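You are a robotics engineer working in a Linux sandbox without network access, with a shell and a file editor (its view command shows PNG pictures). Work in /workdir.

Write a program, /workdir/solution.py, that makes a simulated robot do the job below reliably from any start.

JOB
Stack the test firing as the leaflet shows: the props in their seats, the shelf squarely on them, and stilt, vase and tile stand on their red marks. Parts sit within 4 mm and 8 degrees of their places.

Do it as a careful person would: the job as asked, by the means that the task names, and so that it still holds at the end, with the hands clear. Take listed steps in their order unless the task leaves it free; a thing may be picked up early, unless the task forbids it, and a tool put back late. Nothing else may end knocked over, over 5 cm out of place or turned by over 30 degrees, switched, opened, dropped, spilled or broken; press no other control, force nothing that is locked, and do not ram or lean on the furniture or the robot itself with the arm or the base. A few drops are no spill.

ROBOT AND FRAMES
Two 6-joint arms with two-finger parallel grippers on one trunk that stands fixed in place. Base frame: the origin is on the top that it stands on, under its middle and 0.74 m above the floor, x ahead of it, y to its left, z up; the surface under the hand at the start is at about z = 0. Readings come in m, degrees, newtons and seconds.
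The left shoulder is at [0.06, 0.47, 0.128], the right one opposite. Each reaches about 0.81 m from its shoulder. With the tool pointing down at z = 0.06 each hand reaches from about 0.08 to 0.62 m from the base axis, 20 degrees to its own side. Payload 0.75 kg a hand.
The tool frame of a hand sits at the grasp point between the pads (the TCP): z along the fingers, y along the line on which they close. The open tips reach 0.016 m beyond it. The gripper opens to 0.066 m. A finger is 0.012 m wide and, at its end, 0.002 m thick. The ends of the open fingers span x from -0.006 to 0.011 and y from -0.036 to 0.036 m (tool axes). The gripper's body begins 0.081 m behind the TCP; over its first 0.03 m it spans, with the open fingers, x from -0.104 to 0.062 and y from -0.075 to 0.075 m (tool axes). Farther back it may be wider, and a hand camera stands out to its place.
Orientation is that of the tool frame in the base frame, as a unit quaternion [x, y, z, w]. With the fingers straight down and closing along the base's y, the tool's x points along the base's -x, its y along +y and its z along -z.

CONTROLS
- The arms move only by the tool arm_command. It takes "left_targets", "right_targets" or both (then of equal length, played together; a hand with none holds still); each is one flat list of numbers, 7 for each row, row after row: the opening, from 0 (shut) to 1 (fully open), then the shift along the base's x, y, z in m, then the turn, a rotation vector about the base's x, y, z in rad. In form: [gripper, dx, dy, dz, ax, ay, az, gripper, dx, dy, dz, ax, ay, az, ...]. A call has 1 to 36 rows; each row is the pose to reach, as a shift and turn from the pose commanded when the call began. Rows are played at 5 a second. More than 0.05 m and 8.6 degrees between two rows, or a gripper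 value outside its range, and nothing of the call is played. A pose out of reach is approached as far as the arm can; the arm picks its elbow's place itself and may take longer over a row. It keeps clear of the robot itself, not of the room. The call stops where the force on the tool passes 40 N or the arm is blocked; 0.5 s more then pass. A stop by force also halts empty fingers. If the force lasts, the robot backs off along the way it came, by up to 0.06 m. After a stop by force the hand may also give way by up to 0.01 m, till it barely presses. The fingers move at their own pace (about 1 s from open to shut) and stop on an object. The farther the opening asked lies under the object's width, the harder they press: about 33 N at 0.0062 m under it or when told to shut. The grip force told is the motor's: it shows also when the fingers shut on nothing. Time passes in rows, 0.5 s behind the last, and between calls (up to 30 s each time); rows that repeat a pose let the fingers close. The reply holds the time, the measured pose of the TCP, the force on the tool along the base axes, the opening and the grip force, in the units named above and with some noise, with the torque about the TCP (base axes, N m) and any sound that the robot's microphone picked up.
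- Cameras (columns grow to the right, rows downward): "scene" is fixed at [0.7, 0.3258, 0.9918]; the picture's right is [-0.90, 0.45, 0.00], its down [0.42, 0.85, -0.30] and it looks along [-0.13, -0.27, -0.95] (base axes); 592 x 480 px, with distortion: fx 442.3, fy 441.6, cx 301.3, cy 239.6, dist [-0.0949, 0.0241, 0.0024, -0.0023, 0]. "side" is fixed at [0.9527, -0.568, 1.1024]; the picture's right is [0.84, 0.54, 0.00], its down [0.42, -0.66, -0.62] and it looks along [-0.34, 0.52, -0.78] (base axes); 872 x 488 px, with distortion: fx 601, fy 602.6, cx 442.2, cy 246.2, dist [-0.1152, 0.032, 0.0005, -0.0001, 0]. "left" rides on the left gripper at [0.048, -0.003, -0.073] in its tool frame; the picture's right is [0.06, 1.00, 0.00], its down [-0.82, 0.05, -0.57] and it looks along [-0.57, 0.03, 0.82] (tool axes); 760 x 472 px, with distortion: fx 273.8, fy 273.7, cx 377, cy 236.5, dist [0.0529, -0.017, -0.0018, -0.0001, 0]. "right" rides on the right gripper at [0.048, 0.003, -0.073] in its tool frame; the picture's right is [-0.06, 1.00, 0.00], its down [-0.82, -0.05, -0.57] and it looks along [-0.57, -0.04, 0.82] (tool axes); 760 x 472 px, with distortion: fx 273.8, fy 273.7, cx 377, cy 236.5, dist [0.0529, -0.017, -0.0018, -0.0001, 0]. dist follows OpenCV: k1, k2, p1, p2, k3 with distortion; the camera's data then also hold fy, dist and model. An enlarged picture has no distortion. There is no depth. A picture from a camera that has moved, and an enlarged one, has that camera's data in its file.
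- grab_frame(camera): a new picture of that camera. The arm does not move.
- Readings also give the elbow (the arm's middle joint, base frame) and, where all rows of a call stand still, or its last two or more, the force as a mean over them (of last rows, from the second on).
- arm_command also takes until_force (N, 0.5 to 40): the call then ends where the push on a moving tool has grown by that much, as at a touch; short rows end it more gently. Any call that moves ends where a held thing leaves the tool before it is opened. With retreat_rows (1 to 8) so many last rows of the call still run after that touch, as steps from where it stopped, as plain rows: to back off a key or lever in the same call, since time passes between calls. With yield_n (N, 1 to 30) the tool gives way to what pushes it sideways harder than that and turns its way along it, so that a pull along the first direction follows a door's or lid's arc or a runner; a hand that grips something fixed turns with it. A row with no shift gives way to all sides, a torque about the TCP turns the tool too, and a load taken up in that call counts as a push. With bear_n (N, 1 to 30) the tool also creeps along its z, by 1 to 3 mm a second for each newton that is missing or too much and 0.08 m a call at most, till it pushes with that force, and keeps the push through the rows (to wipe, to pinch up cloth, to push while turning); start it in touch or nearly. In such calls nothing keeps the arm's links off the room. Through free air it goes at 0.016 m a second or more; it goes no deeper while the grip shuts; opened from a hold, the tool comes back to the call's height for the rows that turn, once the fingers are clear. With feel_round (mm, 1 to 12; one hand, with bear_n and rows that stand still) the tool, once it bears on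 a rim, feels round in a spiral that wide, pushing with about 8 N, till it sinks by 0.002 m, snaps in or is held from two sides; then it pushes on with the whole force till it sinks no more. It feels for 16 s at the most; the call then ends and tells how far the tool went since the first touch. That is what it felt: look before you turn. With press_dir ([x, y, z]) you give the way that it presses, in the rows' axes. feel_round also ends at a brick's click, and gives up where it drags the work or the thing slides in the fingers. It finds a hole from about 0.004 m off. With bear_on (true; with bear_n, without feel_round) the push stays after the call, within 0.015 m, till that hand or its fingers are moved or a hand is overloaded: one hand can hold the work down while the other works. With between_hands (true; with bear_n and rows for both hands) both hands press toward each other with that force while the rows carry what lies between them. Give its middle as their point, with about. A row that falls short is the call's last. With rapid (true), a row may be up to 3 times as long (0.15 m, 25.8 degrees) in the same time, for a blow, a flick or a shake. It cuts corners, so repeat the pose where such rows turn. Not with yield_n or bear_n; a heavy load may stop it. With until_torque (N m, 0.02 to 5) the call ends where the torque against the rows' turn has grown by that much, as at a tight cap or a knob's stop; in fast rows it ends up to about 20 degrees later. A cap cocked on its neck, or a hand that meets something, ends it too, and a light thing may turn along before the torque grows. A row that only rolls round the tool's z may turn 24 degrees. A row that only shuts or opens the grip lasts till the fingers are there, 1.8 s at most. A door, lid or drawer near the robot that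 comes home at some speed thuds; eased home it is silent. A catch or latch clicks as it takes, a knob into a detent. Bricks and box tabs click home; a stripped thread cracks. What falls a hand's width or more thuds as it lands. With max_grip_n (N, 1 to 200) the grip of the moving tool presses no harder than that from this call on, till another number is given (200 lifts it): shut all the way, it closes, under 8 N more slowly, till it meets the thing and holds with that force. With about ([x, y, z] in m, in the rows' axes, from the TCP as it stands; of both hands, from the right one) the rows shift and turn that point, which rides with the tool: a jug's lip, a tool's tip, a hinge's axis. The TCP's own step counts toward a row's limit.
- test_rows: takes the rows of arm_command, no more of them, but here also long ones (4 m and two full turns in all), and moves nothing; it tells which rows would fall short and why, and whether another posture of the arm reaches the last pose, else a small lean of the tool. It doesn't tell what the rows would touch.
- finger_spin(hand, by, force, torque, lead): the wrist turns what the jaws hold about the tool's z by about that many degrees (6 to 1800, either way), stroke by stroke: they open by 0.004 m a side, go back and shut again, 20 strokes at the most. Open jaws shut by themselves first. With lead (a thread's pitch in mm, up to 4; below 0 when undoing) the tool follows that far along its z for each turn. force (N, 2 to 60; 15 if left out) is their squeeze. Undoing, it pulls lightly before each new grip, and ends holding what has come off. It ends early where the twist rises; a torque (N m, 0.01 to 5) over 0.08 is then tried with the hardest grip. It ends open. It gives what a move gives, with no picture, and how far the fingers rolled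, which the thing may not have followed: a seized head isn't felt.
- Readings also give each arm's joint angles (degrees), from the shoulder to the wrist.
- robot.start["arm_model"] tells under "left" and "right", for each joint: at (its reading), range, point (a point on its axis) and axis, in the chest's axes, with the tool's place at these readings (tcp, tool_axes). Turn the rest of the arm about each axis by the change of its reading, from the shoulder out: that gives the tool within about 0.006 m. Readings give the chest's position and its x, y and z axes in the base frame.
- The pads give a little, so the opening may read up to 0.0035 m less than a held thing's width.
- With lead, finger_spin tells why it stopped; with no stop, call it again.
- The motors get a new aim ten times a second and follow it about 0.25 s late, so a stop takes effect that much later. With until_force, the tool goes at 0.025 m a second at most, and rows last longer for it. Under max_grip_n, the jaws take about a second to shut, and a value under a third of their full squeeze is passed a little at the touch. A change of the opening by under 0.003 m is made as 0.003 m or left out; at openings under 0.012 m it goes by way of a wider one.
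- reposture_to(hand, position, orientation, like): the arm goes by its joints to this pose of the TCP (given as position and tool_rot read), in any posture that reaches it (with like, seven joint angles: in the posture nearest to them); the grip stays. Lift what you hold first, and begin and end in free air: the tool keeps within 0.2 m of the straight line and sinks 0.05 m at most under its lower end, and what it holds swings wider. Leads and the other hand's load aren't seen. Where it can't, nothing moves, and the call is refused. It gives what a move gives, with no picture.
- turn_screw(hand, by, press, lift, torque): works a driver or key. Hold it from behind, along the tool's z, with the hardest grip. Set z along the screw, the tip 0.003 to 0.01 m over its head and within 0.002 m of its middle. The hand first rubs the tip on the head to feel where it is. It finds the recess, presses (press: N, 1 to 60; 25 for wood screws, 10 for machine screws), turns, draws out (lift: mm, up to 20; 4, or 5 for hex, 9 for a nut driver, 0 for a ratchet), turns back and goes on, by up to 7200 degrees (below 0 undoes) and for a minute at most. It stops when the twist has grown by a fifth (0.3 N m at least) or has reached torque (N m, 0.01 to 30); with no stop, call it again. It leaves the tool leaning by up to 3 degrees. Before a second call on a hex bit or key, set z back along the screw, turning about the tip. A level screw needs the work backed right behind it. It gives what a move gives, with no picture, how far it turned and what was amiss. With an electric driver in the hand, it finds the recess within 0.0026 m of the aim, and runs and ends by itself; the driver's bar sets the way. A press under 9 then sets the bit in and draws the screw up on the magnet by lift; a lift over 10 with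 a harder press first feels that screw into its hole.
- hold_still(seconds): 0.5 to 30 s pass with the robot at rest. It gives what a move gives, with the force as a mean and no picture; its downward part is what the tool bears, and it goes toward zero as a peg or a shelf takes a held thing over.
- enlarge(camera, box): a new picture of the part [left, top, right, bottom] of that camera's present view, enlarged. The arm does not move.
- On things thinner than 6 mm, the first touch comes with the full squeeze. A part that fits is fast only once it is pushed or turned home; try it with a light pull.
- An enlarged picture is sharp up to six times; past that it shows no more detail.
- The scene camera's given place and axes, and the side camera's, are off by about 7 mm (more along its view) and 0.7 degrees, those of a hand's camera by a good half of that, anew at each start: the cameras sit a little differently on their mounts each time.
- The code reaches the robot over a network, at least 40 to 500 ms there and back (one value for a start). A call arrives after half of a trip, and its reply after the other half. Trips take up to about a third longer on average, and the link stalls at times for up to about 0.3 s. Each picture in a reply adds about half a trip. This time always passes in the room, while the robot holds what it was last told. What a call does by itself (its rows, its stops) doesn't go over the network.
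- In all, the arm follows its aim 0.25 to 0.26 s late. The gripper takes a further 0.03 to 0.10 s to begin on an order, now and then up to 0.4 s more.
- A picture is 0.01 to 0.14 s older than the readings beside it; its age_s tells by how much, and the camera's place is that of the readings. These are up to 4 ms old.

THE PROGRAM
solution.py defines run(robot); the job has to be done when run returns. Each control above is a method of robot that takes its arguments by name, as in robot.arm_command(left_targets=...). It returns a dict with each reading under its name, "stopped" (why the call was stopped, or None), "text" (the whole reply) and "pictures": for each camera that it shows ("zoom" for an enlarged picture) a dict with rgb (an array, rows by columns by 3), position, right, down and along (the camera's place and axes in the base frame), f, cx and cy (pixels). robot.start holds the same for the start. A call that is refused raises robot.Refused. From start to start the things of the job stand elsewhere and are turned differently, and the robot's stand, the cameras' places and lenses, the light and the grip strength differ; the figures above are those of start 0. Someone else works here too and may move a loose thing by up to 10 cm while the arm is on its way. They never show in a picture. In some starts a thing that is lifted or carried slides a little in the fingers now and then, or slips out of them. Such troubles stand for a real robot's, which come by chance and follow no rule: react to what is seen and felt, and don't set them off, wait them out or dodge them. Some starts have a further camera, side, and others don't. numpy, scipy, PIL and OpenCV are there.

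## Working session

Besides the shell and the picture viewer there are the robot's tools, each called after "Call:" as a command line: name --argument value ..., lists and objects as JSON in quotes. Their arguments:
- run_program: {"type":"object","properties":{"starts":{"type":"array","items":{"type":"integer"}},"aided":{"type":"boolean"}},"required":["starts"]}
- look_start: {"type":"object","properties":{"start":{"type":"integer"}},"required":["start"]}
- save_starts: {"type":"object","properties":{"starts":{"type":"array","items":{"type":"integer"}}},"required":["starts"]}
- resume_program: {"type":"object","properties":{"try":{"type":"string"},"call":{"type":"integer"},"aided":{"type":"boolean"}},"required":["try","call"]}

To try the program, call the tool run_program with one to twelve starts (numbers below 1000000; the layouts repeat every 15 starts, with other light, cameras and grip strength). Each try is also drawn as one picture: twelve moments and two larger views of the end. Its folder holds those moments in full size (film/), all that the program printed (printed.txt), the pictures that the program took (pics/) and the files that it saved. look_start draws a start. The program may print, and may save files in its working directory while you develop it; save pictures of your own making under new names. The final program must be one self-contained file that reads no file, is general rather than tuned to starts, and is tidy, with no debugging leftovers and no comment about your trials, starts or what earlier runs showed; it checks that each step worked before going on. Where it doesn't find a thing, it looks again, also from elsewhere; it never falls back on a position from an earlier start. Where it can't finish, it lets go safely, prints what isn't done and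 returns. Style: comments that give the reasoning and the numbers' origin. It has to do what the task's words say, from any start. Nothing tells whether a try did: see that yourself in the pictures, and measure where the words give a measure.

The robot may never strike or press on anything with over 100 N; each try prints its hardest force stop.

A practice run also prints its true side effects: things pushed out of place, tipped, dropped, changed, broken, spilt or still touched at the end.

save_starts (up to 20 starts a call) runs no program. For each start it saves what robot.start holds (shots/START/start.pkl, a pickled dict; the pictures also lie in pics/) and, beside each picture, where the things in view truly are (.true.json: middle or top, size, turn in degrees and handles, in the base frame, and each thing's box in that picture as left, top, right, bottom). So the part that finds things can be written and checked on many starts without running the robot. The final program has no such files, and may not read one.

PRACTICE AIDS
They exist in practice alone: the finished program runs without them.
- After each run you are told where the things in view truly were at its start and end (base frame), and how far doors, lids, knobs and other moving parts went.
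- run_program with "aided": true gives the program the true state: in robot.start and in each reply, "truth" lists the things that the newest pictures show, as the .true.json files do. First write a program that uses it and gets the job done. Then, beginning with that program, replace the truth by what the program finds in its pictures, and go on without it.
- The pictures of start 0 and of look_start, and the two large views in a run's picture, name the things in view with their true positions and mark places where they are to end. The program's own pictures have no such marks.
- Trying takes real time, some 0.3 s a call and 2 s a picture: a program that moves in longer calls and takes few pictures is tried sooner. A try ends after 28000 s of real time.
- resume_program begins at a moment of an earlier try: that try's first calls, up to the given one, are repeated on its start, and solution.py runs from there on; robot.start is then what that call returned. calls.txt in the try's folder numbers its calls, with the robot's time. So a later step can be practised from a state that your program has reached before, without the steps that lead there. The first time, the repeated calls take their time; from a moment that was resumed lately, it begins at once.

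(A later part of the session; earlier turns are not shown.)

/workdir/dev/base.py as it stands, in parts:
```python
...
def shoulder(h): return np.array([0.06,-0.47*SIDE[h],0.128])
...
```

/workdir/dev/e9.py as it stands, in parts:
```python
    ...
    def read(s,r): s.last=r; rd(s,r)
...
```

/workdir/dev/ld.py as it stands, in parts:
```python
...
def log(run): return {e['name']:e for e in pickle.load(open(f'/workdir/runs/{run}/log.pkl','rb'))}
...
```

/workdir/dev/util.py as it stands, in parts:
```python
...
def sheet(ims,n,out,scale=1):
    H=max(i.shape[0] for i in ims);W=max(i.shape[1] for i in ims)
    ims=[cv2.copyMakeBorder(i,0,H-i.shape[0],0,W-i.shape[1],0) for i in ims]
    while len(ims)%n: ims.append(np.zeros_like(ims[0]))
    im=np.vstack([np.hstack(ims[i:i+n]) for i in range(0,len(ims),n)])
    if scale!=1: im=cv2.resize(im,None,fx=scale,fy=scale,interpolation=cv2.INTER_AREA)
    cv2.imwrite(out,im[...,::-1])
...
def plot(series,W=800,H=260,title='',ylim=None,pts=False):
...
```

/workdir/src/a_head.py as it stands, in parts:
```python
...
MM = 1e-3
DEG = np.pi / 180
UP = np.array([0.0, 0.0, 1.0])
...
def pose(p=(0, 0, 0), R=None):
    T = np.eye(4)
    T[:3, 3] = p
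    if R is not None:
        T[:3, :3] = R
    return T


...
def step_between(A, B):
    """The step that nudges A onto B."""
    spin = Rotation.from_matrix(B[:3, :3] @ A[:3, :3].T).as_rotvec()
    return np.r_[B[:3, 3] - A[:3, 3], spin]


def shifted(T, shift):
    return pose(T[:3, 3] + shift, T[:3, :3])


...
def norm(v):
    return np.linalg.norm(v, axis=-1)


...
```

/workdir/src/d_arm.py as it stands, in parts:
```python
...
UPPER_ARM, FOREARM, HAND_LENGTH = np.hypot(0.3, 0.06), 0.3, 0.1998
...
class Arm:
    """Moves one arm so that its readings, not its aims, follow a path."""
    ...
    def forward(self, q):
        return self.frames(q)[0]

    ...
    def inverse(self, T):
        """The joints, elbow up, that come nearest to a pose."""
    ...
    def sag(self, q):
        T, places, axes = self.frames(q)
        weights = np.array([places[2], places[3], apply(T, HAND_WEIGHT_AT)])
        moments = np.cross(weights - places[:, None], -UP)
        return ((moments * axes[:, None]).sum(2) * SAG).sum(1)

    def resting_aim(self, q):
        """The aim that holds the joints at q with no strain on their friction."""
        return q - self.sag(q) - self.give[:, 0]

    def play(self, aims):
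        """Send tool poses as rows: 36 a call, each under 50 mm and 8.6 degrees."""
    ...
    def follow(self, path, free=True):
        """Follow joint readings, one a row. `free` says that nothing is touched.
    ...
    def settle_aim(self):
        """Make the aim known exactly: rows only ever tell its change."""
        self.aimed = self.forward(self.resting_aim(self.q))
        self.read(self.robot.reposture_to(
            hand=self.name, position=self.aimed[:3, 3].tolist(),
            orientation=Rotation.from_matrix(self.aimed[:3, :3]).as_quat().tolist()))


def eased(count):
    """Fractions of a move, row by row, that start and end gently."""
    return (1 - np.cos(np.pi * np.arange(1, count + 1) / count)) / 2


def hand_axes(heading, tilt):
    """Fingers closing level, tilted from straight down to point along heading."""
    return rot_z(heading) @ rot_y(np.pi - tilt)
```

```bash
cd /workdir; cat src/e_hand.py src/f_plan.py src/g_scene.py src/h_job.py
```

```text
# ---------------------------------------------------------------------------
# A hand: an arm that knows, from its camera, where its fingers truly are.
# ---------------------------------------------------------------------------
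# The readings' error is modelled as an offset in each joint, a slack in each
# that is forgotten as the posture changes, and a shift of the arm's base against
# the frame in which the scene camera placed the things.
OFFSET_DOUBT = np.array([2, 2, 2, 3, 3, 3]) * DEG
SLACK_DOUBT, SLACK_MEMORY, SLACK_FLOOR = 0.35 * DEG, 60 * DEG, 0.06 * DEG
BASE_DOUBT = np.array([15, 15, 3]) * MM
# Balls round the gripper's body (x, y, z, radius in tool axes): the fingers'
# rail, the block behind it, the camera and the wrist.
BODY = np.array([(0, y, -88, 22) for y in range(-60, 61, 20)]
                + [(-90, 0, -84, 26), (-65, 0, -88, 26), (-40, 0, -100, 26)]
                + [(48, 0, -80, 16), (48, 0, -97, 16)]
                + [(0, 0, z, 38) for z in range(-120, -211, -30)]) * MM
# The links are bars of some 22 mm radius; the rest is for the doubt in their places.
LINK_RADIUS = 27 * MM
ROOM = 15 * MM  # the gap kept on the way; rows cut corners by less than this
ROW_SHIFT, ROW_TURN = 30 * MM, 8 * DEG  # the most for a row, under the limits
# How far a thing may be from where it was last seen.
STANDING, IN_HAND = doubt(1.5, 0.05, 0.05, 1.5), doubt(1.5, 1.5, 2, 2)
NEAR, FAR = (7, 5, 4, 3, 2, 2), (18, 13, 9, 6, 4, 3, 2, 2)  # a fit's reaches, pixels
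CLEAR_MATCH, POOR_MATCH = 0.6, 0.4  # shares of edge points that found their edge


class Hand(Arm):
    def __init__(self, robot, name, bench):
        super().__init__(robot, name)
        self.bench, self.held, self.grasp = bench, None, None
        self.mount = inv(self.told) @ Picture(robot.start["pictures"][name]).told
        self.error = np.zeros(15)
        self.error_cov = np.diag(np.r_[OFFSET_DOUBT, [SLACK_DOUBT] * 6, BASE_DOUBT] ** 2)
        # Parked ahead of its shoulder and a little outward, it hides nothing.
        self.home = self.inverse(pose(self.shoulder + (0.25, -0.08 * self.side, 0.11),
                                      hand_axes(0, 0)))

    def true_frames(self, q):
        T, places, axes = self.frames(q + self.error[:6] + self.error[6:12])
        return shifted(T, self.error[12:]), places + self.error[12:], axes

    @property
    def tool(self):
        return self.true_frames(self.q)[0]

    def joints_for(self, T):
        return self.inverse(shifted(T, -self.error[12:])) - self.error[:6] - self.error[6:12]

    def span(self, T):
        return norm(self.to_wrist(T) - self.error[12:])

    def fingers(self, tool):
        return [Thing("finger", tool @ pose((0, side * self.width / 2, 0)), None, shape, True)
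                for side, shape in FINGERS.items()]

    def hold(self, thing):
        """Take note that the thing rides with the hand from now on; None ends that."""
        if self.held:
            self.held.rides = False
        self.held = thing
        if thing:
            thing.rides, thing.doubt, self.grasp = True, IN_HAND, inv(self.tool) @ thing.T
        # A change of load bends the arm anew.
        self.give_cov[:, 0, 0] += (0.25 * DEG) ** 2
        self.error_cov[6:12, 6:12] += np.eye(6) * (0.15 * DEG) ** 2

    def follow(self, path, free=True):
        before = self.q
        try:
            super().follow(path, free)
        finally:
            kept = np.exp(-norm(self.q - before) / SLACK_MEMORY)
            scale = np.r_[np.ones(6), np.full(6, kept), np.ones(3)]
            self.error *= scale
            self.error_cov *= np.outer(scale, scale)
            self.error_cov[6:12, 6:12] += np.eye(6) * (
                (1 - kept ** 2) * SLACK_DOUBT ** 2 + SLACK_FLOOR ** 2)
            if self.held:
                self.held.T = self.tool @ self.grasp

    # -- Looking ------------------------------------------------------------
    def find_mount(self):
        """Find the camera's true place on the hand, from the open fingertips."""
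        zoom = self.robot.enlarge(camera=self.name, box=[230, 130, 530, 316])
        picture, fingers = Picture(zoom["pictures"]["zoom"]), self.fingers(pose())
        for finger in fingers:
            finger.rides = False
        cov = np.diag(doubt(4, 4, 0.4, 0.4) ** 2)
        fits = [Fit(picture, self.mount, cov, fingers, fingers, (50, 35, 25) + FAR[:-2],
                    nudged(self.mount, np.r_[aside, 0, 0, 0, 0]))
                for aside in [(0, 0), *circle(5 * MM, n=4)]]
        self.mount = max(fits, key=lambda fit: fit.share).camera
        return max(fit.share for fit in fits)

    def look(self):
        """Take a picture, and correct the hand's pose and the things' by it."""
        picture = Picture(self.robot.grab_frame(camera=self.name)["pictures"][self.name])
        tool, places, axes = self.true_frames(self.q)
        camera = tool @ self.mount
        J = np.c_[np.cross(axes, camera[:3, 3] - places), axes].T
        J = np.c_[J, J, np.eye(6, 3)]
        cov = J @ self.error_cov @ J.T
        if self.held:
            self.held.T = tool @ self.grasp
        things = self.bench.things + self.fingers(tool)
        fit = best_fit(picture, camera, cov, things, self.bench.watched)
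        if fit.share < POOR_MATCH:
            raise Trouble(f"the {self.name} camera does not show what was expected")
        gain = self.error_cov @ J.T @ np.linalg.inv(cov)
        self.error += gain @ step_between(camera, fit.camera)
        self.error_cov -= gain @ (cov - fit.camera_cov) @ gain.T
        for thing in self.bench.watched:
            twin = fit.seen[thing]
            thing.points, thing.share = twin.points, twin.share
            if thing.in_sight:
                thing.T = twin.T
        if self.held:
            self.grasp = self.mount @ inv(fit.camera) @ fit.seen[self.held].T
            self.held.T = self.tool @ self.grasp
        return fit

    # -- Moving -------------------------------------------------------------
    def gap(self, q, width, things, load=None):
        """The least gap between the things and the arm, with a (shape, grasp) load."""
        T, (shoulder, _, elbow, wrist, _, _), axes = self.true_frames(q)
        fine = [shape.skin + (0, side * width / 2, 0) for side, shape in FINGERS.items()]
        fine = np.vstack(fine + ([apply(load[1], load[0].skin)] if load else []))
        # The upper arm runs straight for most of its length, then bends to the elbow.
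        bar = turn(-ELBOW_BEND * axes[1]) @ (elbow - shoulder)
        links = np.r_[np.linspace(shoulder, shoulder + bar, 24), np.linspace(elbow, wrist, 16)]
        points = np.r_[apply(T, fine), apply(T, BODY[:, :3]), links]
        radii = np.r_[np.zeros(len(fine)), BODY[:, 3], np.full(len(links), LINK_RADIUS)]
        return clearance(points, radii, things)

    def slide(self, T, pace=8 * MM, free=True):
        """Go straight to a pose nearby."""
        start, step = self.tool, step_between(self.tool, T)
        count = int(1.6 * max(norm(step[:3]) / pace, norm(step[3:]) / (3 * DEG))) + 2
        self.follow([self.joints_for(nudged(start, step * f)) for f in eased(count)], free)

    def raised(self, q, lift):
        """The joints that hold the tool higher up, drawn in where the reach ends."""
        T = shifted(self.true_frames(q)[0], lift * UP)
        way = self.to_wrist(T)
        level = np.sqrt(max(self.span(self.true_frames(q)[0]), 0.58) ** 2 - way[2] ** 2)
        return self.joints_for(shifted(T, way * (1, 1, 0) * min(level / norm(way[:2]) - 1, 0)))

    def leg(self, a, b):
        """Rows of joint readings from a to b."""
        poses = [self.forward(q) for q in np.linspace(a, b, 7)]
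        steps = np.array([step_between(*pair) for pair in zip(poses, poses[1:])])
        rows = 6 * max(norm(steps[:, :3]).max() / ROW_SHIFT, norm(steps[:, 3:]).max() / ROW_TURN)
        return [a + (b - a) * f for f in eased(int(1.7 * rows) + 2)] if rows > 0.03 else [b]

    def travel(self, q):
        """Go to a posture over the lowest way that keeps clear of everything."""
        things = [thing for thing in self.bench.things if thing is not self.held]
        load = self.held and (self.held.shape, self.grasp)
        ends = [(self.forward(end)[:3, 3], self.gap(end, self.width, things, load))
                for end in (self.q, q)]

        def clear(a, b):
            # Near its ends, a way cannot have much more room than they have.
            return all(self.gap(row, self.width, things, load) >= min(ROOM, *(
                gap - 2 * MM + 0.15 * norm(self.forward(row)[:3, 3] - p) for p, gap in ends))
                for row in np.linspace(a, b, 2 * len(self.leg(a, b))))

        lifts = itertools.product(np.array([0, 30, 60, 100, 150]) * MM, repeat=2)
        for first, last in sorted(lifts, key=sum):
            corners = [self.q, self.raised(self.q, first), self.raised(q, last), q]
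            legs = list(zip(corners, corners[1:]))
            if all(clear(*leg) for leg in legs):
                return self.follow([row for leg in legs for row in self.leg(*leg)])
        raise Trouble(f"the {self.name} arm finds no clear way")

    def steer(self, target, within):
        """Look and correct, till the tool is within so much of target()."""
        for _ in range(6):
            self.look()
            miss = step_between(self.tool, target())
            # A degree counts as much as it moves a point 35 mm away.
            if max(norm(miss[:2]), abs(miss[2]) / 1.5, 35 * MM * norm(miss[3:])) < within:
                return
            self.slide(target())


def best_fit(picture, camera, cov, things, watched):
    """Fit from the expected camera; where that matches badly, from likely others."""
    fit = Fit(picture, camera, cov, things, watched, NEAR)
    chance = np.random.default_rng(0)
    for count in (1, 12, 40):
        if fit.share >= CLEAR_MATCH:
            break
        guesses = [camera] + [nudged(camera, step) for step in
                              chance.multivariate_normal(np.zeros(6), cov, count - 1)]
        found = [(score, swung(picture, guess, shift)) for guess in guesses
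                 for score, shift in Edges(picture, guess, things, watched, 12)
                 .best_shifts(guess, 60, 3)]
        found.sort(key=lambda pair: -pair[0])
        fits = [Fit(picture, camera, cov, things, watched, FAR, first) for _, first in found[:3]]
        fit = max([fit, *fits], key=lambda fit: fit.share)
    return fit


# ---------------------------------------------------------------------------
# Planning: which hand takes a part, and how, so that both ends of its trip are
# within reach and leave room for the hand.
# ---------------------------------------------------------------------------
PAD = np.array([3, 0, 11]) * MM  # the middle of the fingertips' pads, in tool axes
STAND_OFF = 35 * MM  # from here on the fingers go straight in, steered by the camera
HOVER = 22 * MM  # and from this height a part goes straight down
LONGEST_SPAN = FULL_REACH - 11 * MM  # leaves the elbow some 20 degrees of bend
TILTS = np.arange(-30, 71, 10)
# For each part: the point between the pads (mm), the hand's headings (degrees)
# and the part's width there. Props and tiles hang from above their middles; the
# shelf is taken by the bar between its two finger holes.
TILE_GRIPS = [((0, y, 37), [90], 7) for y in (-4, 0, 4)] + [((0, 0, 38), [0], 26)]
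GRIPS = {
    "stilt": [((0, 0, 8), range(0, 120, 15), 42)],
    "bowl": [((0, 0, 25), [0], 57)],
    "prop": [((0, 0, 50), [0], 25)],
    "shelf": [((0, 0, 6), [0, 180], 24)],
    "vase": [((0, 0, 21), [0], 52.6)],
    "stand": [((0, y, 11), [90], 25.8) for y in (-24, -12, 0, 12, 24)],
    "blue tile": TILE_GRIPS,
    "green tile": TILE_GRIPS,
}
Grip = collections.namedtuple("Grip", "T width opening cost")
Trip = collections.namedtuple("Trip", "cost hand grip take put")


def grips_on(thing):
    for point, headings, width in GRIPS[thing.name]:
        for heading, tilt in itertools.product(headings, TILTS):
            R = hand_axes(heading * DEG, tilt * DEG)
            # A steep hand sees its target from above, and a grip over the middle
            # of a part is not twisted by its weight.
            cost = (tilt / 45) ** 2 + (point[1] / 25) ** 2
            yield Grip(pose(np.array(point) * MM - R @ PAD, R), width * MM,
                       min((width + 18) * MM, FULL_OPENING), cost)


def alike_turns(shape):
    """The turns about the vertical that leave a shape as it was."""
    return [pose(R=rot_z(a)) for a in np.arange(0, 2 * np.pi - 1e-6, shape.period or 10 * DEG)]


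def backed(tool, by):
    return tool @ pose((0, 0, -by))


def strain(hand, tools):
    """What the poses cost the arm: infinite out of its reach, high near its limits."""
    span = max(hand.span(T) for T in tools)
    if span > LONGEST_SPAN:
        return np.inf
    joints = np.array([hand.joints_for(T) for T in tools])
    spare = min((joints - JOINT_LOW).min(), (JOINT_HIGH - joints).min())
    if spare < 0:
        return np.inf
    return max(1 - (LONGEST_SPAN - span) / (25 * MM), 0) ** 2 + max(1 - spare / (10 * DEG), 0) ** 2


def best_turn(hand, thing, at, grip, others):
    """(cost, turn) of the best way to hold a thing that stands at a pose."""
    there = thing.moved_to(at)
    options = []
    for spin in alike_turns(thing.shape):
        tool = at @ spin @ grip.T
        tools = [tool, backed(tool, STAND_OFF), shifted(tool, HOVER * UP)]
        options.append((strain(hand, tools), spin, tools))
    best = (np.inf, None)
    for cost, spin, tools in sorted(options, key=lambda option: option[0]):
        if cost >= best[0]:
            break
        joints = [hand.joints_for(T) for T in tools]
        gap = min(hand.gap(q, grip.opening, others) for q in joints)
        if gap > 1 * MM and hand.gap(joints[0], grip.opening, [there]) > 1 * MM:
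            sight = np.linspace((tools[0] @ hand.mount)[:3, 3], at[:3, 3] + 12 * MM * UP, 12)
            hidden = clearance(sight[:-3], 0, others, 8 * MM) < 8 * MM
            cost += 3 * max(1 - gap / (10 * MM), 0) ** 2 + 2 * hidden
            best = min(best, (cost, spin), key=lambda option: option[0])
    return best


def best_trip(hands, thing, start, goal, others):
    """The cheapest way for one hand to carry a thing from start to goal, if any."""
    best = Trip(np.inf, *[None] * 4)
    for grip in sorted(grips_on(thing), key=lambda grip: grip.cost):
        for hand in hands:
            cost, spins = grip.cost, []
            for at in (goal, start):
                if cost < best.cost:
                    more, spin = best_turn(hand, thing, at, grip, others)
                    cost += more
                    spins.append(spin)
            if cost < best.cost:
                best = Trip(cost, hand, grip, *spins[::-1])
    return best


class Bench:
    def __init__(self, robot):
        self.robot, self.things = robot, []

    @property
    def watched(self):
        return [thing for thing in self.things if thing.name != "table"]

    def named(self, name):
        return [thing for thing in self.things if thing.name == name]

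    def besides(self, thing):
        return [other for other in self.things if other is not thing]


# ---------------------------------------------------------------------------
# The job.
# ---------------------------------------------------------------------------
# A part, what bears it, its place there, and the depth of its recess in mm.
Step = collections.namedtuple("Step", "name bearer place depth")
# The seat that lies across the bowl from the props is filled first, while the
# other two still leave room for the hand; the same goes for the farther slot.
STEPS = [Step("stilt", "slab", STILT_MARK, 0),
         Step("bowl", "stilt", BOWL_REST, 0),
         *[Step("prop", "slab", SEATS[k], 4) for k in (2, 0, 1)],
         Step("shelf", "slab", SHELF_REST, 0),
         Step("vase", "shelf", VASE_MARK, 0),
         Step("stand", "shelf", STAND_MARK, 0),
         *[Step(name, "stand", SLOTS[name], 13) for name in ("green tile", "blue tile")]]
LET_GO = doubt(2, 1.5, 2.5, 2.5)


class Job:
    def __init__(self, robot):
        self.robot, self.bench = robot, Bench(robot)
        self.hands = [Hand(robot, name, self.bench) for name in ("left", "right")]

    def goal(self, step):
        bearer = self.bench.named(step.bearer)[0]
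        return bearer.T @ pose(np.array(step.place) * MM)

    def begin(self):
        for hand in self.hands:
            hand.follow(hand.leg(hand.q, hand.home))
            hand.settle_aim()
            hand.find_mount()
        self.bench.survey()
        for hand in self.hands:
            self.get_bearings(hand)

    def get_bearings(self, hand):
        """Before a hand comes near anything, it learns its errors from well above."""
        board = self.bench.named("board")[0]
        x, y = board.p[0], hand.shoulder[1] / 2
        for place, tilt in (((x, y * 1.3, 0.21), -10), ((x + 0.04, y * 0.9, 0.17), 0)):
            hand.travel(hand.joints_for(pose(place, hand_axes(0, tilt * DEG))))
            hand.look()
        hand.travel(hand.home)

    def take(self, hand, thing, grip, spin):
        def target(back):
            return backed(thing.T @ spin @ grip.T, back)

        hand.set_fingers(grip.opening)
        hand.travel(hand.joints_for(target(STAND_OFF)))
        for back, within in ((STAND_OFF, 2.5), (12 * MM, 1.5), (0, 1.0)):
            if back < STAND_OFF:
                hand.slide(target(back))
            hand.steer(lambda: target(back), within * MM)
            if not thing.in_sight:
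                raise Trouble(f"the {thing.name} is not where it was")
        hand.set_fingers(0)
        hand.hold(thing)
        hand.look()
        hand.slide(shifted(hand.tool, HOVER * UP), free=False)
        hand.look()

    def put(self, hand, grip, goal, depth):
        thing = hand.held

        def target(height):
            return shifted(goal(), height * UP) @ inv(hand.grasp)

        def height():
            return thing.p[2] - goal()[2, 3]

        hand.travel(hand.joints_for(target(HOVER)))
        hand.steer(lambda: target(HOVER), 2.5 * MM)
        for _ in range(4):
            hand.slide(target(depth + 4 * MM))
            hand.steer(lambda: target(depth + 4 * MM), 0.7 * MM)
            for aim in [depth - 4 * MM] * (depth > 5 * MM) + [-1.5 * MM]:
                hand.slide(target(aim), pace=4 * MM, free=False)
                hand.look()
                if height() > max(aim, 0) + 1.8 * MM:
                    break
            else:
                break
        hand.set_fingers(grip.opening)
        hand.hold(None)
        thing.doubt = LET_GO
        hand.slide(backed(hand.tool, STAND_OFF), free=False)
        hand.look()
        thing.doubt = STANDING

    def carry(self, thing, trip, goal, depth):
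        for hand in self.hands:
            if hand is not trip.hand and norm(hand.q - hand.home) > 0.1:
                hand.travel(hand.home)
        self.take(trip.hand, thing, trip.grip, trip.take)
        self.put(trip.hand, trip.grip, lambda: goal() @ trip.put @ inv(trip.take), depth)

    def do(self, step):
        things = [t for t in self.bench.named(step.name) if t not in self.placed]
        trips = [(best_trip(self.hands, t, t.T, self.goal(step), self.bench.besides(t)), t)
                 for t in things]
        trip, thing = min(trips, key=lambda pair: pair[0].cost)
        self.carry(thing, trip, lambda: self.goal(step), step.depth * MM)
        self.placed.append(thing)

    def run(self):
        self.placed = []
        self.begin()
        for step in STEPS:
            self.do(step)
        for hand in self.hands:
            hand.travel(hand.home)


def run(robot):
    Job(robot).run()
```

```bash
cd /workdir; for f in dev/mk.sh dev/truth.py dev/aid.py dev/trace.py dev/ld.py dev/util.py dev/show.py dev/t10.py dev/e9.py dev/t14.py; do echo "--- $f"; cat $f; done
```

```text
--- dev/mk.sh
#!/bin/bash
# mk.sh extra files...: solution.py = src + extras
cd /workdir; cat src/*.py "$@" > solution.py; python -c "import ast;ast.parse(open('/workdir/solution.py').read())"
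--- dev/truth.py
import pickle,time
np.set_printoptions(precision=2,suppress=True,linewidth=170)
U=np.r_[[MM]*3,[DEG]*3]
NAMES={'kiln prop':'prop','crown stilt':'stilt','glazed tea bowl':'bowl','slotted kiln shelf':'shelf','glazed bud vase':'vase','tile stand':'stand','dipped test tile':'tile','test firing leaflet':'leaflet','kiln floor slab':'slab','kiln ware board':'board'}
def truth_list(r):
    t=r.get('truth'); return t['things'] if isinstance(t,dict) else t
def truth_things(r):
    W=[Thing('table',pose())]; tiles=['blue tile','green tile']
    for t in sorted(truth_list(r),key=lambda t:-t['centre'][1]):
        n=NAMES[t['name']]; T=pose((*t['centre'][:2],t['foot_top_z'][0]),rot_z((t['yaw']-90)*DEG))
        if n=='tile': n=tiles.pop(0)
        if n=='leaflet': T=T@pose((0.0965,0,0),LEAFLET_SLANT)
        W.append(Thing(n,T,None if n in('leaflet','slab','board') else STANDING))
    return W
--- dev/aid.py
def _survey(b): b.things[:]=truth_things(b.robot.start)
Bench.survey=_survey
--- dev/trace.py
# development only: tracing
import traceback,zlib,sys
LOG=[]; OUT=open('trace.txt','w')
def say(*a): print(*a,file=OUT,flush=True)
class Spy:
    def __init__(s,r): s.r=r; s.start=r.start; s.Refused=r.Refused; s.last=r.start; s.n=0; s.t=0; s.truth=None
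    def __getattr__(s,k):
        f=getattr(s.r,k)
        def g(**kw):
            s.last=f(**kw); s.n+=1; s.t=s.last.get('time',s.t)
            if 'left_wrist_force' in s.last: s.read=s.last
            if s.last.get('truth'): s.truth=truth_list(s.last)
            return s.last
        return g
def true_of(spy,thing):
    ts=[t for t in spy.truth or [] if NAMES[t['name']]==thing.name.split()[-1]]
    if not ts: return ''
    t=min(ts,key=lambda t:norm(t['centre']-thing.middle))
    return f"est-true {(thing.middle-t['centre'])/MM} yaw {wrap(yaw_of(thing.T)-(t['yaw']-90)*DEG,thing.shape.period or 1e-9)/DEG:.1f} tilt {t['tilt']}"
_look=Hand.look
def look(h,*a,**k):
    st=dict(n=h.robot.n+1,hand=h.name,error=h.error.copy(),cov=h.error_cov.copy(),q=h.q.copy(),width=h.width,mount=h.mount,grasp=h.grasp,things=[(t.name,t.T.copy(),t.doubt,t.rides) for t in h.bench.things])
    before=h.tool; g0=h.grasp; t0=time.process_time(); fit=None
    try:
        fit=_look(h,*a,**k); return fit
    finally:
        pic=dict(h.robot.last['pictures'][h.name]); pic['rgb']=cv2.imencode('.jpg',pic['rgb'][...,::-1],[1,93])[1]; st['pic']=pic; st['truth']=h.robot.truth; LOG.append(st)
        f=h.held or FOCUS[0]
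        say(f"  look#{len(LOG)-1} t{h.robot.t:.0f} {h.name[0]} sh {fit.share if fit else 0:.2f} corr {step_between(before,h.tool)/U} cpu {time.process_time()-t0:.1f}",
            f"| {f.name} {f.points} {f.share:.2f} p {f.p/MM} lean {lean_of(f.T)/DEG:.1f} {true_of(h.robot,f)}" if f else '', f"dg {step_between(g0,h.grasp)/U}" if h.held else '',
            'LOW '+' '.join(f'{t.name}:{t.points}:{t.share:.2f}' for t in h.bench.watched if t.points>=20 and t.share<0.45) if any(t.points>=20 and t.share<0.45 for t in h.bench.watched) else '')
Hand.look=look; FOCUS=[None]
def traced(cls,name,text):
    f=getattr(cls,name)
    def g(s,*a,**k):
        pre=text(s,*a,**k)
        if isinstance(pre,str): say(pre)
        r=f(s,*a,**k)
        if callable(pre): say(pre())
        return r
    setattr(cls,name,g)
def force(h): return np.array(h.robot.read[h.name+'_wrist_force'])
traced(Hand,'slide',lambda h,T,*a,**k:(lambda d=step_between(h.tool,T)/U:f"  slide {d} miss {step_between(T,h.tool)/U} F {force(h)}"))
traced(Hand,'travel',lambda h,q,*a,**k:(lambda:f"  travel {h.name} {q/DEG} miss {step_between(h.forward(q),h.told)/U} w {h.width/MM:.1f} F {force(h)}"))
traced(Hand,'set_fingers',lambda h,w:(lambda T=h.told:f"  fingers {w/MM:.0f} -> {h.width/MM:.1f} moved {step_between(T,h.told)/U} F {force(h)}"))
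def _c(j,thing,trip,*a,**k):
    FOCUS[0]=thing
    return f"CARRY {thing.name} {trip.hand.name} cost {trip.cost:.1f} tilt {np.degrees(np.arctan2(-trip.grip.T[2,0],-trip.grip.T[2,2])):.0f} w {trip.grip.width/MM:.0f} call {j.robot.n} t {j.robot.t:.0f}"
traced(Job,'carry',_c)
traced(Job,'put',lambda j,*a,**k:f' PUT call {j.robot.n}')
_run=run
def run(robot):
    spy=Spy(robot); t0=time.time()
    try: _run(spy)
    except Exception: traceback.print_exc(limit=-4,file=sys.stdout)
    finally:
        pickle.dump(LOG,open('looks.pkl','wb')); print(f'looks {len(LOG)} real {time.time()-t0:.0f} cpu {time.process_time():.0f}')
--- dev/ld.py
import sys,pickle,time,json,glob,os
sys.path.insert(0,'/workdir/dev')
from util import *
for f in sorted(glob.glob('/workdir/src/*.py')): exec(compile(open(f).read(),f,'exec'))
np.set_printoptions(precision=2,suppress=True,linewidth=170)
U=np.r_[[MM]*3,[DEG]*3]
def true_world(dy=0):
    P=[('table',(.455,.09,0)),('board',(.455,.09,0)),('slab',(.435,.09,.012)),('shelf',(.4,.325,.042)),('prop',(.54,-.205,.012)),('prop',(.528,-.143,.012)),('prop',(.54,-.081,.012)),('stilt',(.54,.25,.012)),('bowl',(.54,.345,.012)),('vase',(.385,-.2,.012)),('stand',(.457,-.11,.012)),('blue tile',(.37,-.06,.017)),('green tile',(.37,-.12,.017))]
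    return [Thing(n,pose(np.add(p,(0,dy,0))) if n!='table' else pose()) for n,p in P]
def overlay(view,camera,scale=1):
    im=cv2.resize(view.picture.rgb,None,fx=scale,fy=scale,interpolation=cv2.INTER_CUBIC)
    _,px,n=view.place(camera); m=view.misses(camera) if hasattr(view,'found') else np.zeros(len(px))
    w=getattr(view,'weight',np.ones(len(px)))
    for p,mm,ww,nn in zip(px,m,w,n):
        c=(0,255,0) if abs(mm)<1.3 and ww>0.1 else ((255,0,0) if ww>0.1 else (0,120,255))
        q=((p+0.5)*scale-0.5)
        cv2.circle(im,tuple((q*16).astype(int)),14,c,-1,cv2.LINE_AA,4)
    return im
def tool_of(r,h): return pose(r[h+'_position'],Rotation.from_quat(r[h+'_tool_rot']).as_matrix())
def log(run): return {e['name']:e for e in pickle.load(open(f'/workdir/runs/{run}/log.pkl','rb'))}
exec(open('/workdir/dev/truth.py').read())
_start=pickle.load(open('/workdir/shots/3/start.pkl','rb'))
def looks(run): return pickle.load(open(glob.glob(f'/workdir/runs/{run}*/looks.pkl')[0],'rb'))
def pic_of(st): return {**st['pic'],'rgb':cv2.imdecode(st['pic']['rgb'],1)[...,::-1].copy()}
def rebuild(st):
    class R:
        start=_start
        def grab_frame(camera): return {'pictures':{camera:pic_of(st)}}
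    b=Bench(R); b.things=[Thing(n,T.copy(),d,None,r) for n,T,d,r in st['things']]
    h=Hand(R,st['hand'],b); h.error,h.error_cov,h.q,h.width,h.mount,h.grasp=st['error'].copy(),st['cov'].copy(),st['q'],st['width'],st['mount'],st['grasp']
    h.held=next((t for t in b.things if t.rides),None)
    return h
--- dev/util.py
import cv2, numpy as np, pickle
def sheet(ims,n,out,scale=1):
    H=max(i.shape[0] for i in ims);W=max(i.shape[1] for i in ims)
    ims=[cv2.copyMakeBorder(i,0,H-i.shape[0],0,W-i.shape[1],0) for i in ims]
    while len(ims)%n: ims.append(np.zeros_like(ims[0]))
    im=np.vstack([np.hstack(ims[i:i+n]) for i in range(0,len(ims),n)])
    if scale!=1: im=cv2.resize(im,None,fx=scale,fy=scale,interpolation=cv2.INTER_AREA)
    cv2.imwrite(out,im[...,::-1])
def gamma(im,g): return (255*(im/255.)**g).astype(np.uint8)
def plot(series,W=800,H=260,title='',ylim=None,pts=False):
    im=np.full((H,W,3),255,np.uint8); cols=[(200,0,0),(0,0,220),(0,150,0),(200,120,0),(150,0,150),(0,150,150),(0,0,0)]
    X=np.concatenate([np.ravel(s[0]) for s in series]);Y=np.concatenate([np.ravel(s[1]) for s in series])
    x0,x1=X.min(),X.max(); y0,y1=ylim or (Y.min(),Y.max())
    f=lambda x,y:np.c_[45+(np.array(x)-x0)/(x1-x0+1e-12)*(W-55),H-20-(np.array(y)-y0)/(y1-y0+1e-12)*(H-40)].round().astype(np.int32)
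    for y in np.linspace(y0,y1,5):
        a=f([x0,x1],[y,y]); cv2.line(im,tuple(a[0]),tuple(a[1]),(220,220,220)); cv2.putText(im,f'{y:.3g}',(0,a[0,1]),0,0.4,(0,0,0))
    for x in np.linspace(x0,x1,6):
        a=f([x],[y0]); cv2.putText(im,f'{x:.3g}',(a[0,0]-15,H-4),0,0.4,(0,0,0))
    for k,(x,y) in enumerate(series):
        P=f(x,y)
        if not pts: cv2.polylines(im,[P],False,cols[k%7],1,cv2.LINE_AA)
        for p in P: cv2.circle(im,tuple(p),2 if pts else 1,cols[k%7],-1)
    cv2.putText(im,title,(60,14),0,0.5,(0,0,0)); return im
--- dev/show.py
exec(open('/workdir/dev/ld.py').read())
L=looks(sys.argv[1]); ims=[]; crop=os.environ.get('CROP')
for k in map(int,sys.argv[2:]):
    h=rebuild(L[k])
    try:
        f=h.look(); sc=2 if crop else 1; f.picture.rgb=gamma(f.picture.rgb,0.75); im=overlay(f.edges,f.camera,sc)
        if crop: a,b,c,d=[int(x)*2 for x in crop.split(',')]; im=np.ascontiguousarray(im[b:d,a:c])
    except Trouble as e: im=pic_of(L[k])['rgb']; print(e)
    cv2.putText(im,str(k),(5,20),0,0.7,(255,255,0),2); ims.append(im)
sheet(ims,int(os.environ.get('N',3 if crop else 2)),'/workdir/v/a.png')
--- dev/t10.py
exec(open('ld.py').read())
class R: start=pickle.load(open('../shots/3/start.pkl','rb'))
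class B: pass
LF=pickle.load(open('leaflets.pkl','rb'))
def leaflet(cx,cy,yaw): return Thing('leaflet',pose((cx,cy,0),rot_z(yaw*DEG))@pose((0.0965,0,0),LEAFLET_SLANT))
hands=[Hand(R,n,B) for n in('left','right')]
for st in map(int,sys.argv[1:]):
    W=true_world(-0.1*(st==10))+[leaflet(*LF[st])]; N={t.name:t for t in W}; props=[t for t in W if t.name=='prop']
    print('---',st)
    for t,b,o in [(N['stilt'],'slab',STILT_MARK),(N['bowl'],'stilt',BOWL_REST),(props[2],'slab',SEATS[2]),(props[1],'slab',SEATS[0]),(props[0],'slab',SEATS[1]),(N['shelf'],'slab',SHELF_REST),(N['vase'],'shelf',VASE_MARK),(N['stand'],'shelf',STAND_MARK),(N['green tile'],'stand',SLOTS['green tile']),(N['blue tile'],'stand',SLOTS['blue tile'])]:
        goal=N[b].T@pose(np.array(o)*MM); t0=time.process_time()
        others=[x for x in W if x is not t]
        tr=best_trip(hands,t,t.T,goal,others)
        if tr.hand:
            s=''
            for at,sp in ((t.T,tr.take),(goal,tr.put)):
                T=at@sp@tr.grip.T; q=tr.hand.joints_for(T)
                s+=f' | hd {np.degrees(np.arctan2(-T[0,1],T[1,1])):.0f} sp {tr.hand.span(T):.3f} gap {tr.hand.gap(q,tr.grip.opening,others)/MM:.0f} q {(q[:2]/DEG).round()}'
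            print(t.name,tr.hand.name,round(tr.cost,1),'tilt',round(np.degrees(np.arctan2(-tr.grip.T[2,0],-tr.grip.T[2,2]))),'w',round(tr.grip.width/MM),s)
        else: print(t.name,'NONE',round(time.process_time()-t0,1))
        t.T=goal
--- dev/e9.py
import pickle
def run(robot):
    rng=np.random.default_rng(1); LOG=[]
    arms={n:Arm(robot,n) for n in('left','right')}
    rd=Arm.read
    def read(s,r): s.last=r; rd(s,r)
    Arm.read=read
    def jmove(a,T):
        q1=a.inverse(T); q0=a.q; d=step_between(a.told,T)
        n=int(np.ceil(1.6*max(norm(d[:3])/0.03,np.abs(q1-q0).sum()/(8*DEG))))+2
        a.follow([q0+(q1-q0)*f for f in eased(n)])
    for n,a in arms.items():
        jmove(a,pose((0.33,-a.side*0.55,0.24),hand_axes(0,0))); a.settle_aim()
    a=arms['left']; jmove(a,pose((0.48,0.13,0.15),hand_axes(-20*DEG,15*DEG)))
    c0=a.inverse(a.aimed)
    def cmd(cs,tag):
        a.play([a.forward(c) for c in cs]); r=a.last
        LOG.append(dict(tag=tag,c=np.array(cs),q=a.q.copy(),jr=np.delete(r['left_joint angles'],2)*DEG,F=r['left_wrist_force'],M=r['left_moment'],t=r['time']))
    for name,T in (('near',pose((0.40,0.22,0.15),hand_axes(-30*DEG,15*DEG))),('far',pose((0.52,0.04,0.15),hand_axes(-42*DEG,17*DEG)))):
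        jmove(a,T); c0=a.inverse(a.aimed); print(name,norm(a.to_wrist(a.aimed)),c0/DEG)
        D=np.array([1,1.5,-1.5,1,1,1])*DEG
        for k in range(30): s=(-1)**k; cmd([c0+s*D*f for f in (-.5,0,.5,1)],name+'_a%d'%s)
        for k in range(30): s=(-1)**k; cmd([c0+s*D*f for f in (-.5,0,.5,1,1,1,1)],name+'_b%d'%s)
        cmd([c0],'x')
        for amp in (0,0.02,0.1,0.3,1):
            for k in range(10): cmd([a.inverse(shifted(a.forward(c0),np.array([0,0,amp*MM*(k%2)])))],name+'_t%g'%amp)
    pickle.dump(LOG,open('log.pkl','wb'))
--- dev/t14.py
exec(open('/workdir/dev/ld.py').read())
L=pickle.load(open(sorted(glob.glob('/workdir/runs/*/log.pkl'))[-1],'rb'))
class R: start=_start
a=Arm(R,'left')
for t in dict.fromkeys(l['tag'] for l in L):
    S=[l for l in L if l['tag']==t][1:]
    if not S: continue
    e=np.array([l['jr']-l['c'][-1] for l in S])/DEG
    c=np.array([step_between(a.forward(l['c'][-1]),a.forward(l['q'])) for l in S])/U
    print(t,e.mean(0),e.std(0),c.std(0),np.corrcoef(e[:,[1,2,4]].T+1e-9*np.random.rand(3,len(e)))[np.triu_indices(3,1)])
```

View /workdir/start0/pics/000_scene.png

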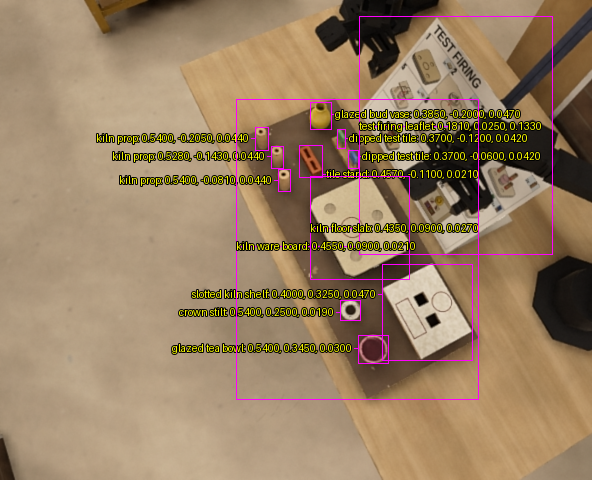

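```bash
cd /workdir; ls runs | tail -8; python dev/t14.py; cat > /tmp/x.py <<'E'
exec(open('/workdir/dev/ld.py').read())
L=pickle.load(open(sorted(glob.glob('/workdir/runs/*/log.pkl'))[-1],'rb'))
class R: start=_start
a=Arm(R,'left')
ims=[]
for nm in('near','far'):
    S=[l for l in L if l['tag'].startswith(nm)]
    c=np.array([step_between(a.forward(l['c'][-1]),a.forward(l['q'])) for l in S])/U
    e=np.array([l['jr']-l['c'][-1] for l in S])/DEG
    k=np.arange(len(S))
    ims.append(plot([(k,c[:,j]) for j in range(3)],title=nm+' xyz',pts=True,H=330)); ims.append(plot([(k,e[:,j]) for j in range(6)],title=nm+' joints',pts=True,H=330))
sheet(ims,2,'/workdir/v/a.png')
E
python /tmp/x.py
```

```text
015_start1
015_start14
016_start14
017_start14
018_start14
019_start0
020_start0
021_start0
near_a1 [-0.24  0.31  1.22 -0.05 -0.19 -0.45] [0.12 0.14 0.25 0.09 0.28 0.15] [0.55 0.67 0.73 0.11 0.1  0.09] [-0.73  0.49 -0.92]
near_a-1 [0.3  1.54 0.01 0.16 0.28 0.23] [0.1  0.14 0.21 0.1  0.2  0.18] [0.69 0.72 0.72 0.11 0.12 0.15] [-0.67  0.12 -0.7 ]
near_b1 [-0.25  0.32  1.13 -0.09 -0.05 -0.4 ] [0.09 0.11 0.16 0.13 0.2  0.14] [0.49 0.56 0.7  0.09 0.13 0.07] [-0.49  0.16 -0.84]
near_b-1 [0.28 1.45 0.15 0.18 0.2  0.18] [0.18 0.09 0.13 0.15 0.19 0.2 ] [0.81 0.84 0.45 0.11 0.13 0.07] [-0.56  0.25 -0.75]
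x [-0.35 -0.81  6.28 -0.29 -2.98 -0.44] [0. 0. 0. 0. 0. 0.] [0. 0. 0. 0. 0. 0.] [nan nan nan]
near_t0 [-0.08  0.46  0.75 -0.07  0.15 -0.46] [0.03 0.05 0.12 0.   0.2  0.15] [0.19 0.2  0.28 0.05 0.15 0.06] [-0.88  0.79 -0.92]
near_t0.02 [-0.07  0.52  0.48 -0.05  0.37 -0.28] [0.   0.   0.04 0.03 0.   0.03] [0.08 0.18 0.16 0.05 0.01 0.01] [ 0.09 -1.   -0.09]
near_t0.1 [-0.07  0.62  0.36  0.03  0.36 -0.18] [0.   0.03 0.05 0.   0.01 0.03] [0.08 0.12 0.07 0.02 0.05 0.06] [-0.45  0.25 -0.04]
near_t0.3 [ 0.02  0.63  0.33  0.03  0.34 -0.09] [0.03 0.01 0.02 0.   0.03 0.  ] [0.03 0.05 0.16 0.   0.   0.  ] [ 1. -1. -1.]
near_t1 [ 0.03  0.72  0.44  0.03  0.18 -0.09] [0.   0.05 0.09 0.   0.09 0.  ] [0.03 0.03 0.52 0.04 0.03 0.  ] [ 0.69 -0.45 -0.87]
far_a1 [-0.15 -1.51  5.63 -0.19 -2.51 -0.42] [0.1  0.7  1.73 0.1  0.99 0.11] [0.83 0.53 2.53 0.21 0.16 0.08] [-0.98  0.98 -0.99]
far_a-1 [ 0.25  1.4   1.53  0.18 -0.3   0.35] [0.1  0.85 1.64 0.11 0.95 0.18] [0.79 0.76 4.77 0.29 0.3  0.12] [-0.85  0.82 -0.99]
far_b1 [-0.12 -1.62  6.08 -0.12 -2.67 -0.41] [0.09 0.52 1.71 0.16 0.97 0.09] [0.62 0.67 5.24 0.36 0.24 0.11] [-0.85  0.8  -0.98]
far_b-1 [ 0.24  1.25  1.93  0.22 -0.49  0.3 ] [0.09 0.93 2.09 0.11 1.24 0.18] [0.68 0.69 3.52 0.22 0.25 0.15] [-0.95  0.94 -0.99]
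far_t0 [-0.25 -0.77  4.78 -0.18 -1.92 -0.34] [0.   0.16 1.57 0.1  1.06 0.  ] [0.88 0.25 6.7  0.33 0.17 0.03] [-0.97  0.97 -1.  ]
far_t0.02 [-0.2  -0.6   3.31 -0.09 -1.03 -0.34] [0.05 0.07 0.1  0.   0.05 0.  ] [0.1  0.13 0.08 0.02 0.05 0.  ] [-0.91  0.76 -0.84]
far_t0.1 [-0.15  0.18  1.88 -0.06 -0.29 -0.32] [0.   0.16 0.27 0.05 0.14 0.04] [0.06 0.14 0.22 0.05 0.02 0.01] [-0.99  0.97 -0.99]
far_t0.3 [-0.15  0.82  0.92  0.01  0.16 -0.24] [0.   0.05 0.14 0.   0.09 0.  ] [0.14 0.04 0.15 0.03 0.07 0.01] [-0.81  0.8  -0.94]
far_t1 [-0.05  0.98  0.68  0.01  0.3  -0.24] [0.   0.   0.09 0.   0.1  0.  ] [0.24 0.25 0.45 0.08 0.06 0.  ] [-0.95  0.91 -0.88]
numpy/lib/_function_base_impl.py:3057: RuntimeWarning: Degrees of freedom <= 0 for slice
  c = cov(x, y, rowvar, dtype=dtype)
numpy/lib/_function_base_impl.py:2914: RuntimeWarning: divide by zero encountered in divide
  c *= np.true_divide(1, fact)
numpy/lib/_function_base_impl.py:2914: RuntimeWarning: invalid value encountered in multiply
  c *= np.true_divide(1, fact)
```

View /workdir/v/a.png

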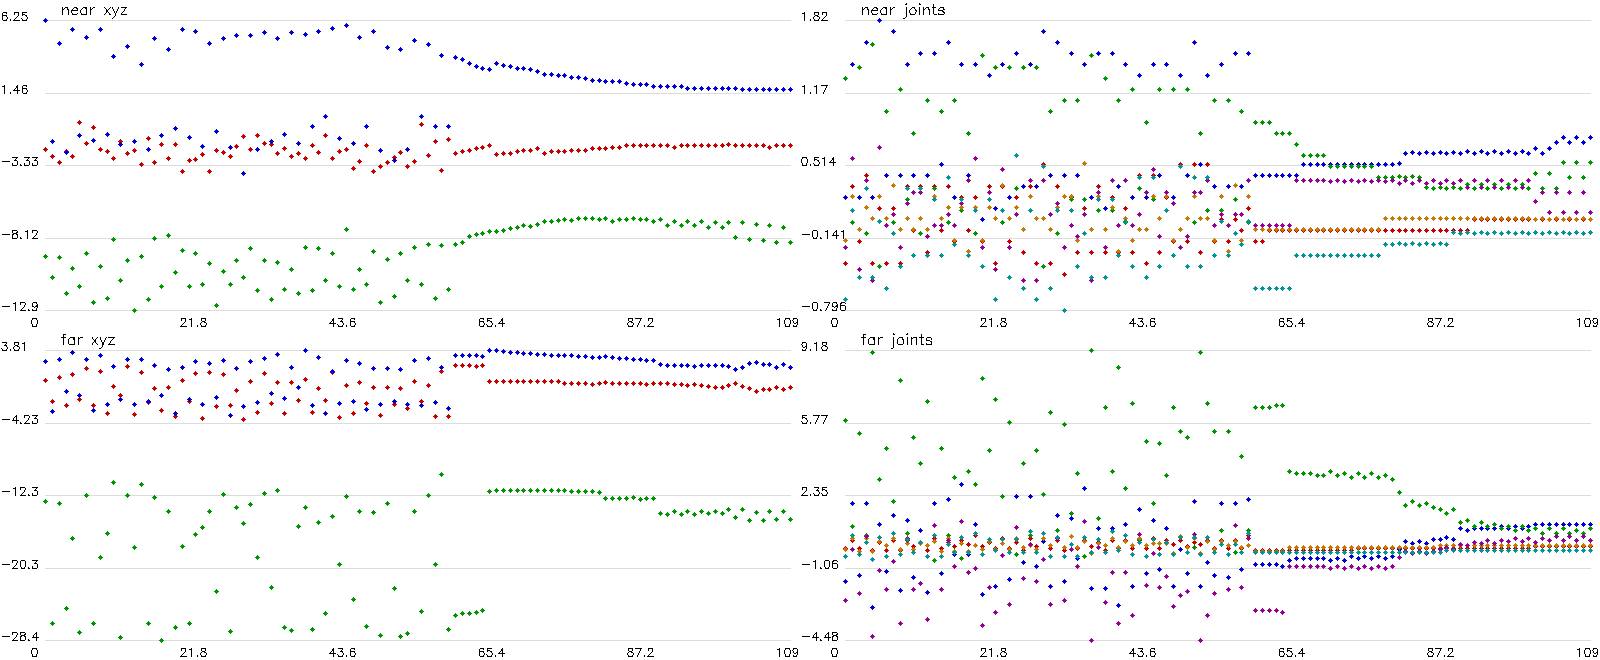

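```bash
cd /workdir; cat runs/021_start0/printed.txt | head -5
cat > dev/e10.py <<'E'
import pickle
def run(robot):
    rng=np.random.default_rng(1); LOG=[]
    arms={n:Arm(robot,n) for n in('left','right')}
    rd=Arm.read
    def read(s,r): s.last=r; rd(s,r)
    Arm.read=read
    def jmove(a,q1):
        q0=a.q; d=step_between(a.told,a.forward(q1))
        n=int(np.ceil(1.6*max(norm(d[:3])/0.03,np.abs(q1-q0).sum()/(8*DEG))))+2
        a.follow([q0+(q1-q0)*f for f in eased(n)])
    for n,a in arms.items():
        jmove(a,a.inverse(pose((0.33,-a.side*0.55,0.24),hand_axes(0,0)))); a.settle_aim()
    a=arms['left']
    def nudge(qt,tag,K,ki,rows):
        e=qt-a.q
        lead=np.clip(K*e,-a.give[:,1],a.give[:,1])
        c=a.resting_aim(qt)+lead; q0=a.q
        a.play([a.forward(c)]*rows)
        a.give[:,0]+=ki*np.clip(a.q-qt,-0.1*DEG,0.1*DEG)
        LOG.append(dict(tag=tag,c=c,q0=q0,q=a.q.copy(),qt=qt,give=a.give.copy(),sag=a.sag(qt),t=a.last['time'],F=a.last['left_wrist_force']))
    for span in (0.50,0.565,0.585,0.594):
        R=hand_axes(-40*DEG,30*DEG); z=0.15
        w=z-HAND_LENGTH*R[2,2]-a.shoulder[2]; r=np.sqrt(span**2-w*w)
        T0=pose(a.shoulder+(r*np.cos(-40*DEG),r*np.sin(-40*DEG),w)+HAND_LENGTH*R[:,2],R)
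        print(T0[:3,3],a.inverse(T0)/DEG)
        for k,(K,ki,rows) in enumerate([(np.array([3,4,3,0,0,2]),0.3,2),(np.array([3,4,3,0,0,2]),0.3,5),(np.array([2,2,2,0,0,1]),0.5,3)]*2):
            jmove(a,a.inverse(shifted(T0,np.r_[rng.normal(size=2)*3,15]*MM)))
            T=shifted(T0,np.r_[rng.normal(size=2)*1,0]*MM); jmove(a,a.inverse(T))
            for n in range(10): nudge(a.inverse(T),(span,k,'hold'),K,ki,rows)
            for n in range(1,7): nudge(a.inverse(shifted(T,-n*MM*UP)),(span,k,'down'),K,ki*0,rows)
    pickle.dump(LOG,open('log.pkl','wb'))
E
cat src/a_head.py src/d_arm.py dev/e10.py > solution.py
```

```text
near 0.4307725776354017 [ 37.17295407   3.47602102 100.69658395  -2.23440583  59.42573544
   7.99599157]
far 0.605937381579225 [43.25317731 56.51083524 11.71520704 -0.5051482  92.77658088  1.13998919]
```

Call:
run_program --starts '[0]'

```text
start 0: the program ran to its end; ended at 616 s after 439 calls; force stops 0; side effects: none; picture: runs/022_start0/film.png
truly, at the start (base frame, m): kiln prop middle [0.54, -0.205, 0.044], turned 90.0 degrees; kiln prop middle [0.528, -0.143, 0.044], turned 90.0 degrees; kiln prop middle [0.54, -0.081, 0.044], turned 90.0 degrees; crown stilt middle [0.54, 0.25, 0.019], turned 90.0 degrees; glazed tea bowl middle [0.54, 0.345, 0.03], turned 90.0 degrees; slotted kiln shelf middle [0.4, 0.325, 0.047], turned 90.0 degrees; glazed bud vase middle [0.385, -0.2, 0.047], turned 90.0 degrees; tile stand middle [0.457, -0.11, 0.021], turned 90.0 degrees; dipped test tile middle [0.37, -0.06, 0.042], turned 90.0 degrees; dipped test tile middle [0.37, -0.12, 0.042], turned 90.0 degrees; test firing leaflet middle [0.181, 0.025, 0.133], turned 89.0 degrees; kiln floor slab middle [0.435, 0.09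, 0.027], turned 90.0 degrees; kiln ware board middle [0.455, 0.09, 0.021], turned 90.0 degrees
truly, at the end (base frame, m): kiln prop middle [0.54, -0.205, 0.044], turned 90.0 degrees; kiln prop middle [0.528, -0.143, 0.044], turned 90.0 degrees; kiln prop middle [0.54, -0.081, 0.044], turned 90.0 degrees; crown stilt middle [0.54, 0.25, 0.019], turned 90.0 degrees; glazed tea bowl middle [0.54, 0.345, 0.03], turned 90.0 degrees; slotted kiln shelf middle [0.4, 0.325, 0.047], turned 90.0 degrees; glazed bud vase middle [0.385, -0.2, 0.047], turned 90.0 degrees; tile stand middle [0.457, -0.11, 0.021], turned 90.0 degrees; dipped test tile middle [0.37, -0.06, 0.042], turned 90.0 degrees; dipped test tile middle [0.37, -0.12, 0.042], turned 90.0 degrees; kiln floor slab middle [0.435, 0.09, 0.027], turned 90.0 degrees; kiln ware board middle [0.455, 0.09, 0.021], turned 90.0 degrees; test firing leaflet middle [0.181, 0.025, 0.133], turned 89.0 degrees
[0.48901005 0.10985001 0.15      ] [ 4.00000000e+01  2.17193036e+01  8.01037410e+01 -9.80101709e-16
  4.81769554e+01 -1.47134154e-16]
[0.54253916 0.06493375 0.15      ] [ 4.00000000e+01  3.75307980e+01  5.36772120e+01 -8.53953549e-16
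  5.87919900e+01 -1.06926689e-15]
[0.55882588 0.05126757 0.15      ] [ 4.00000000e+01  4.42593349e+01  4.15256567e+01 -8.11142750e-16
  6.42150084e+01 -8.03453256e-16]
[0.56613173 0.04513723 0.15      ] [ 4.00000000e+01  4.82412706e+01  3.40982788e+01  1.42066609e-15
  6.76604506e+01 -8.56819965e-15]
```

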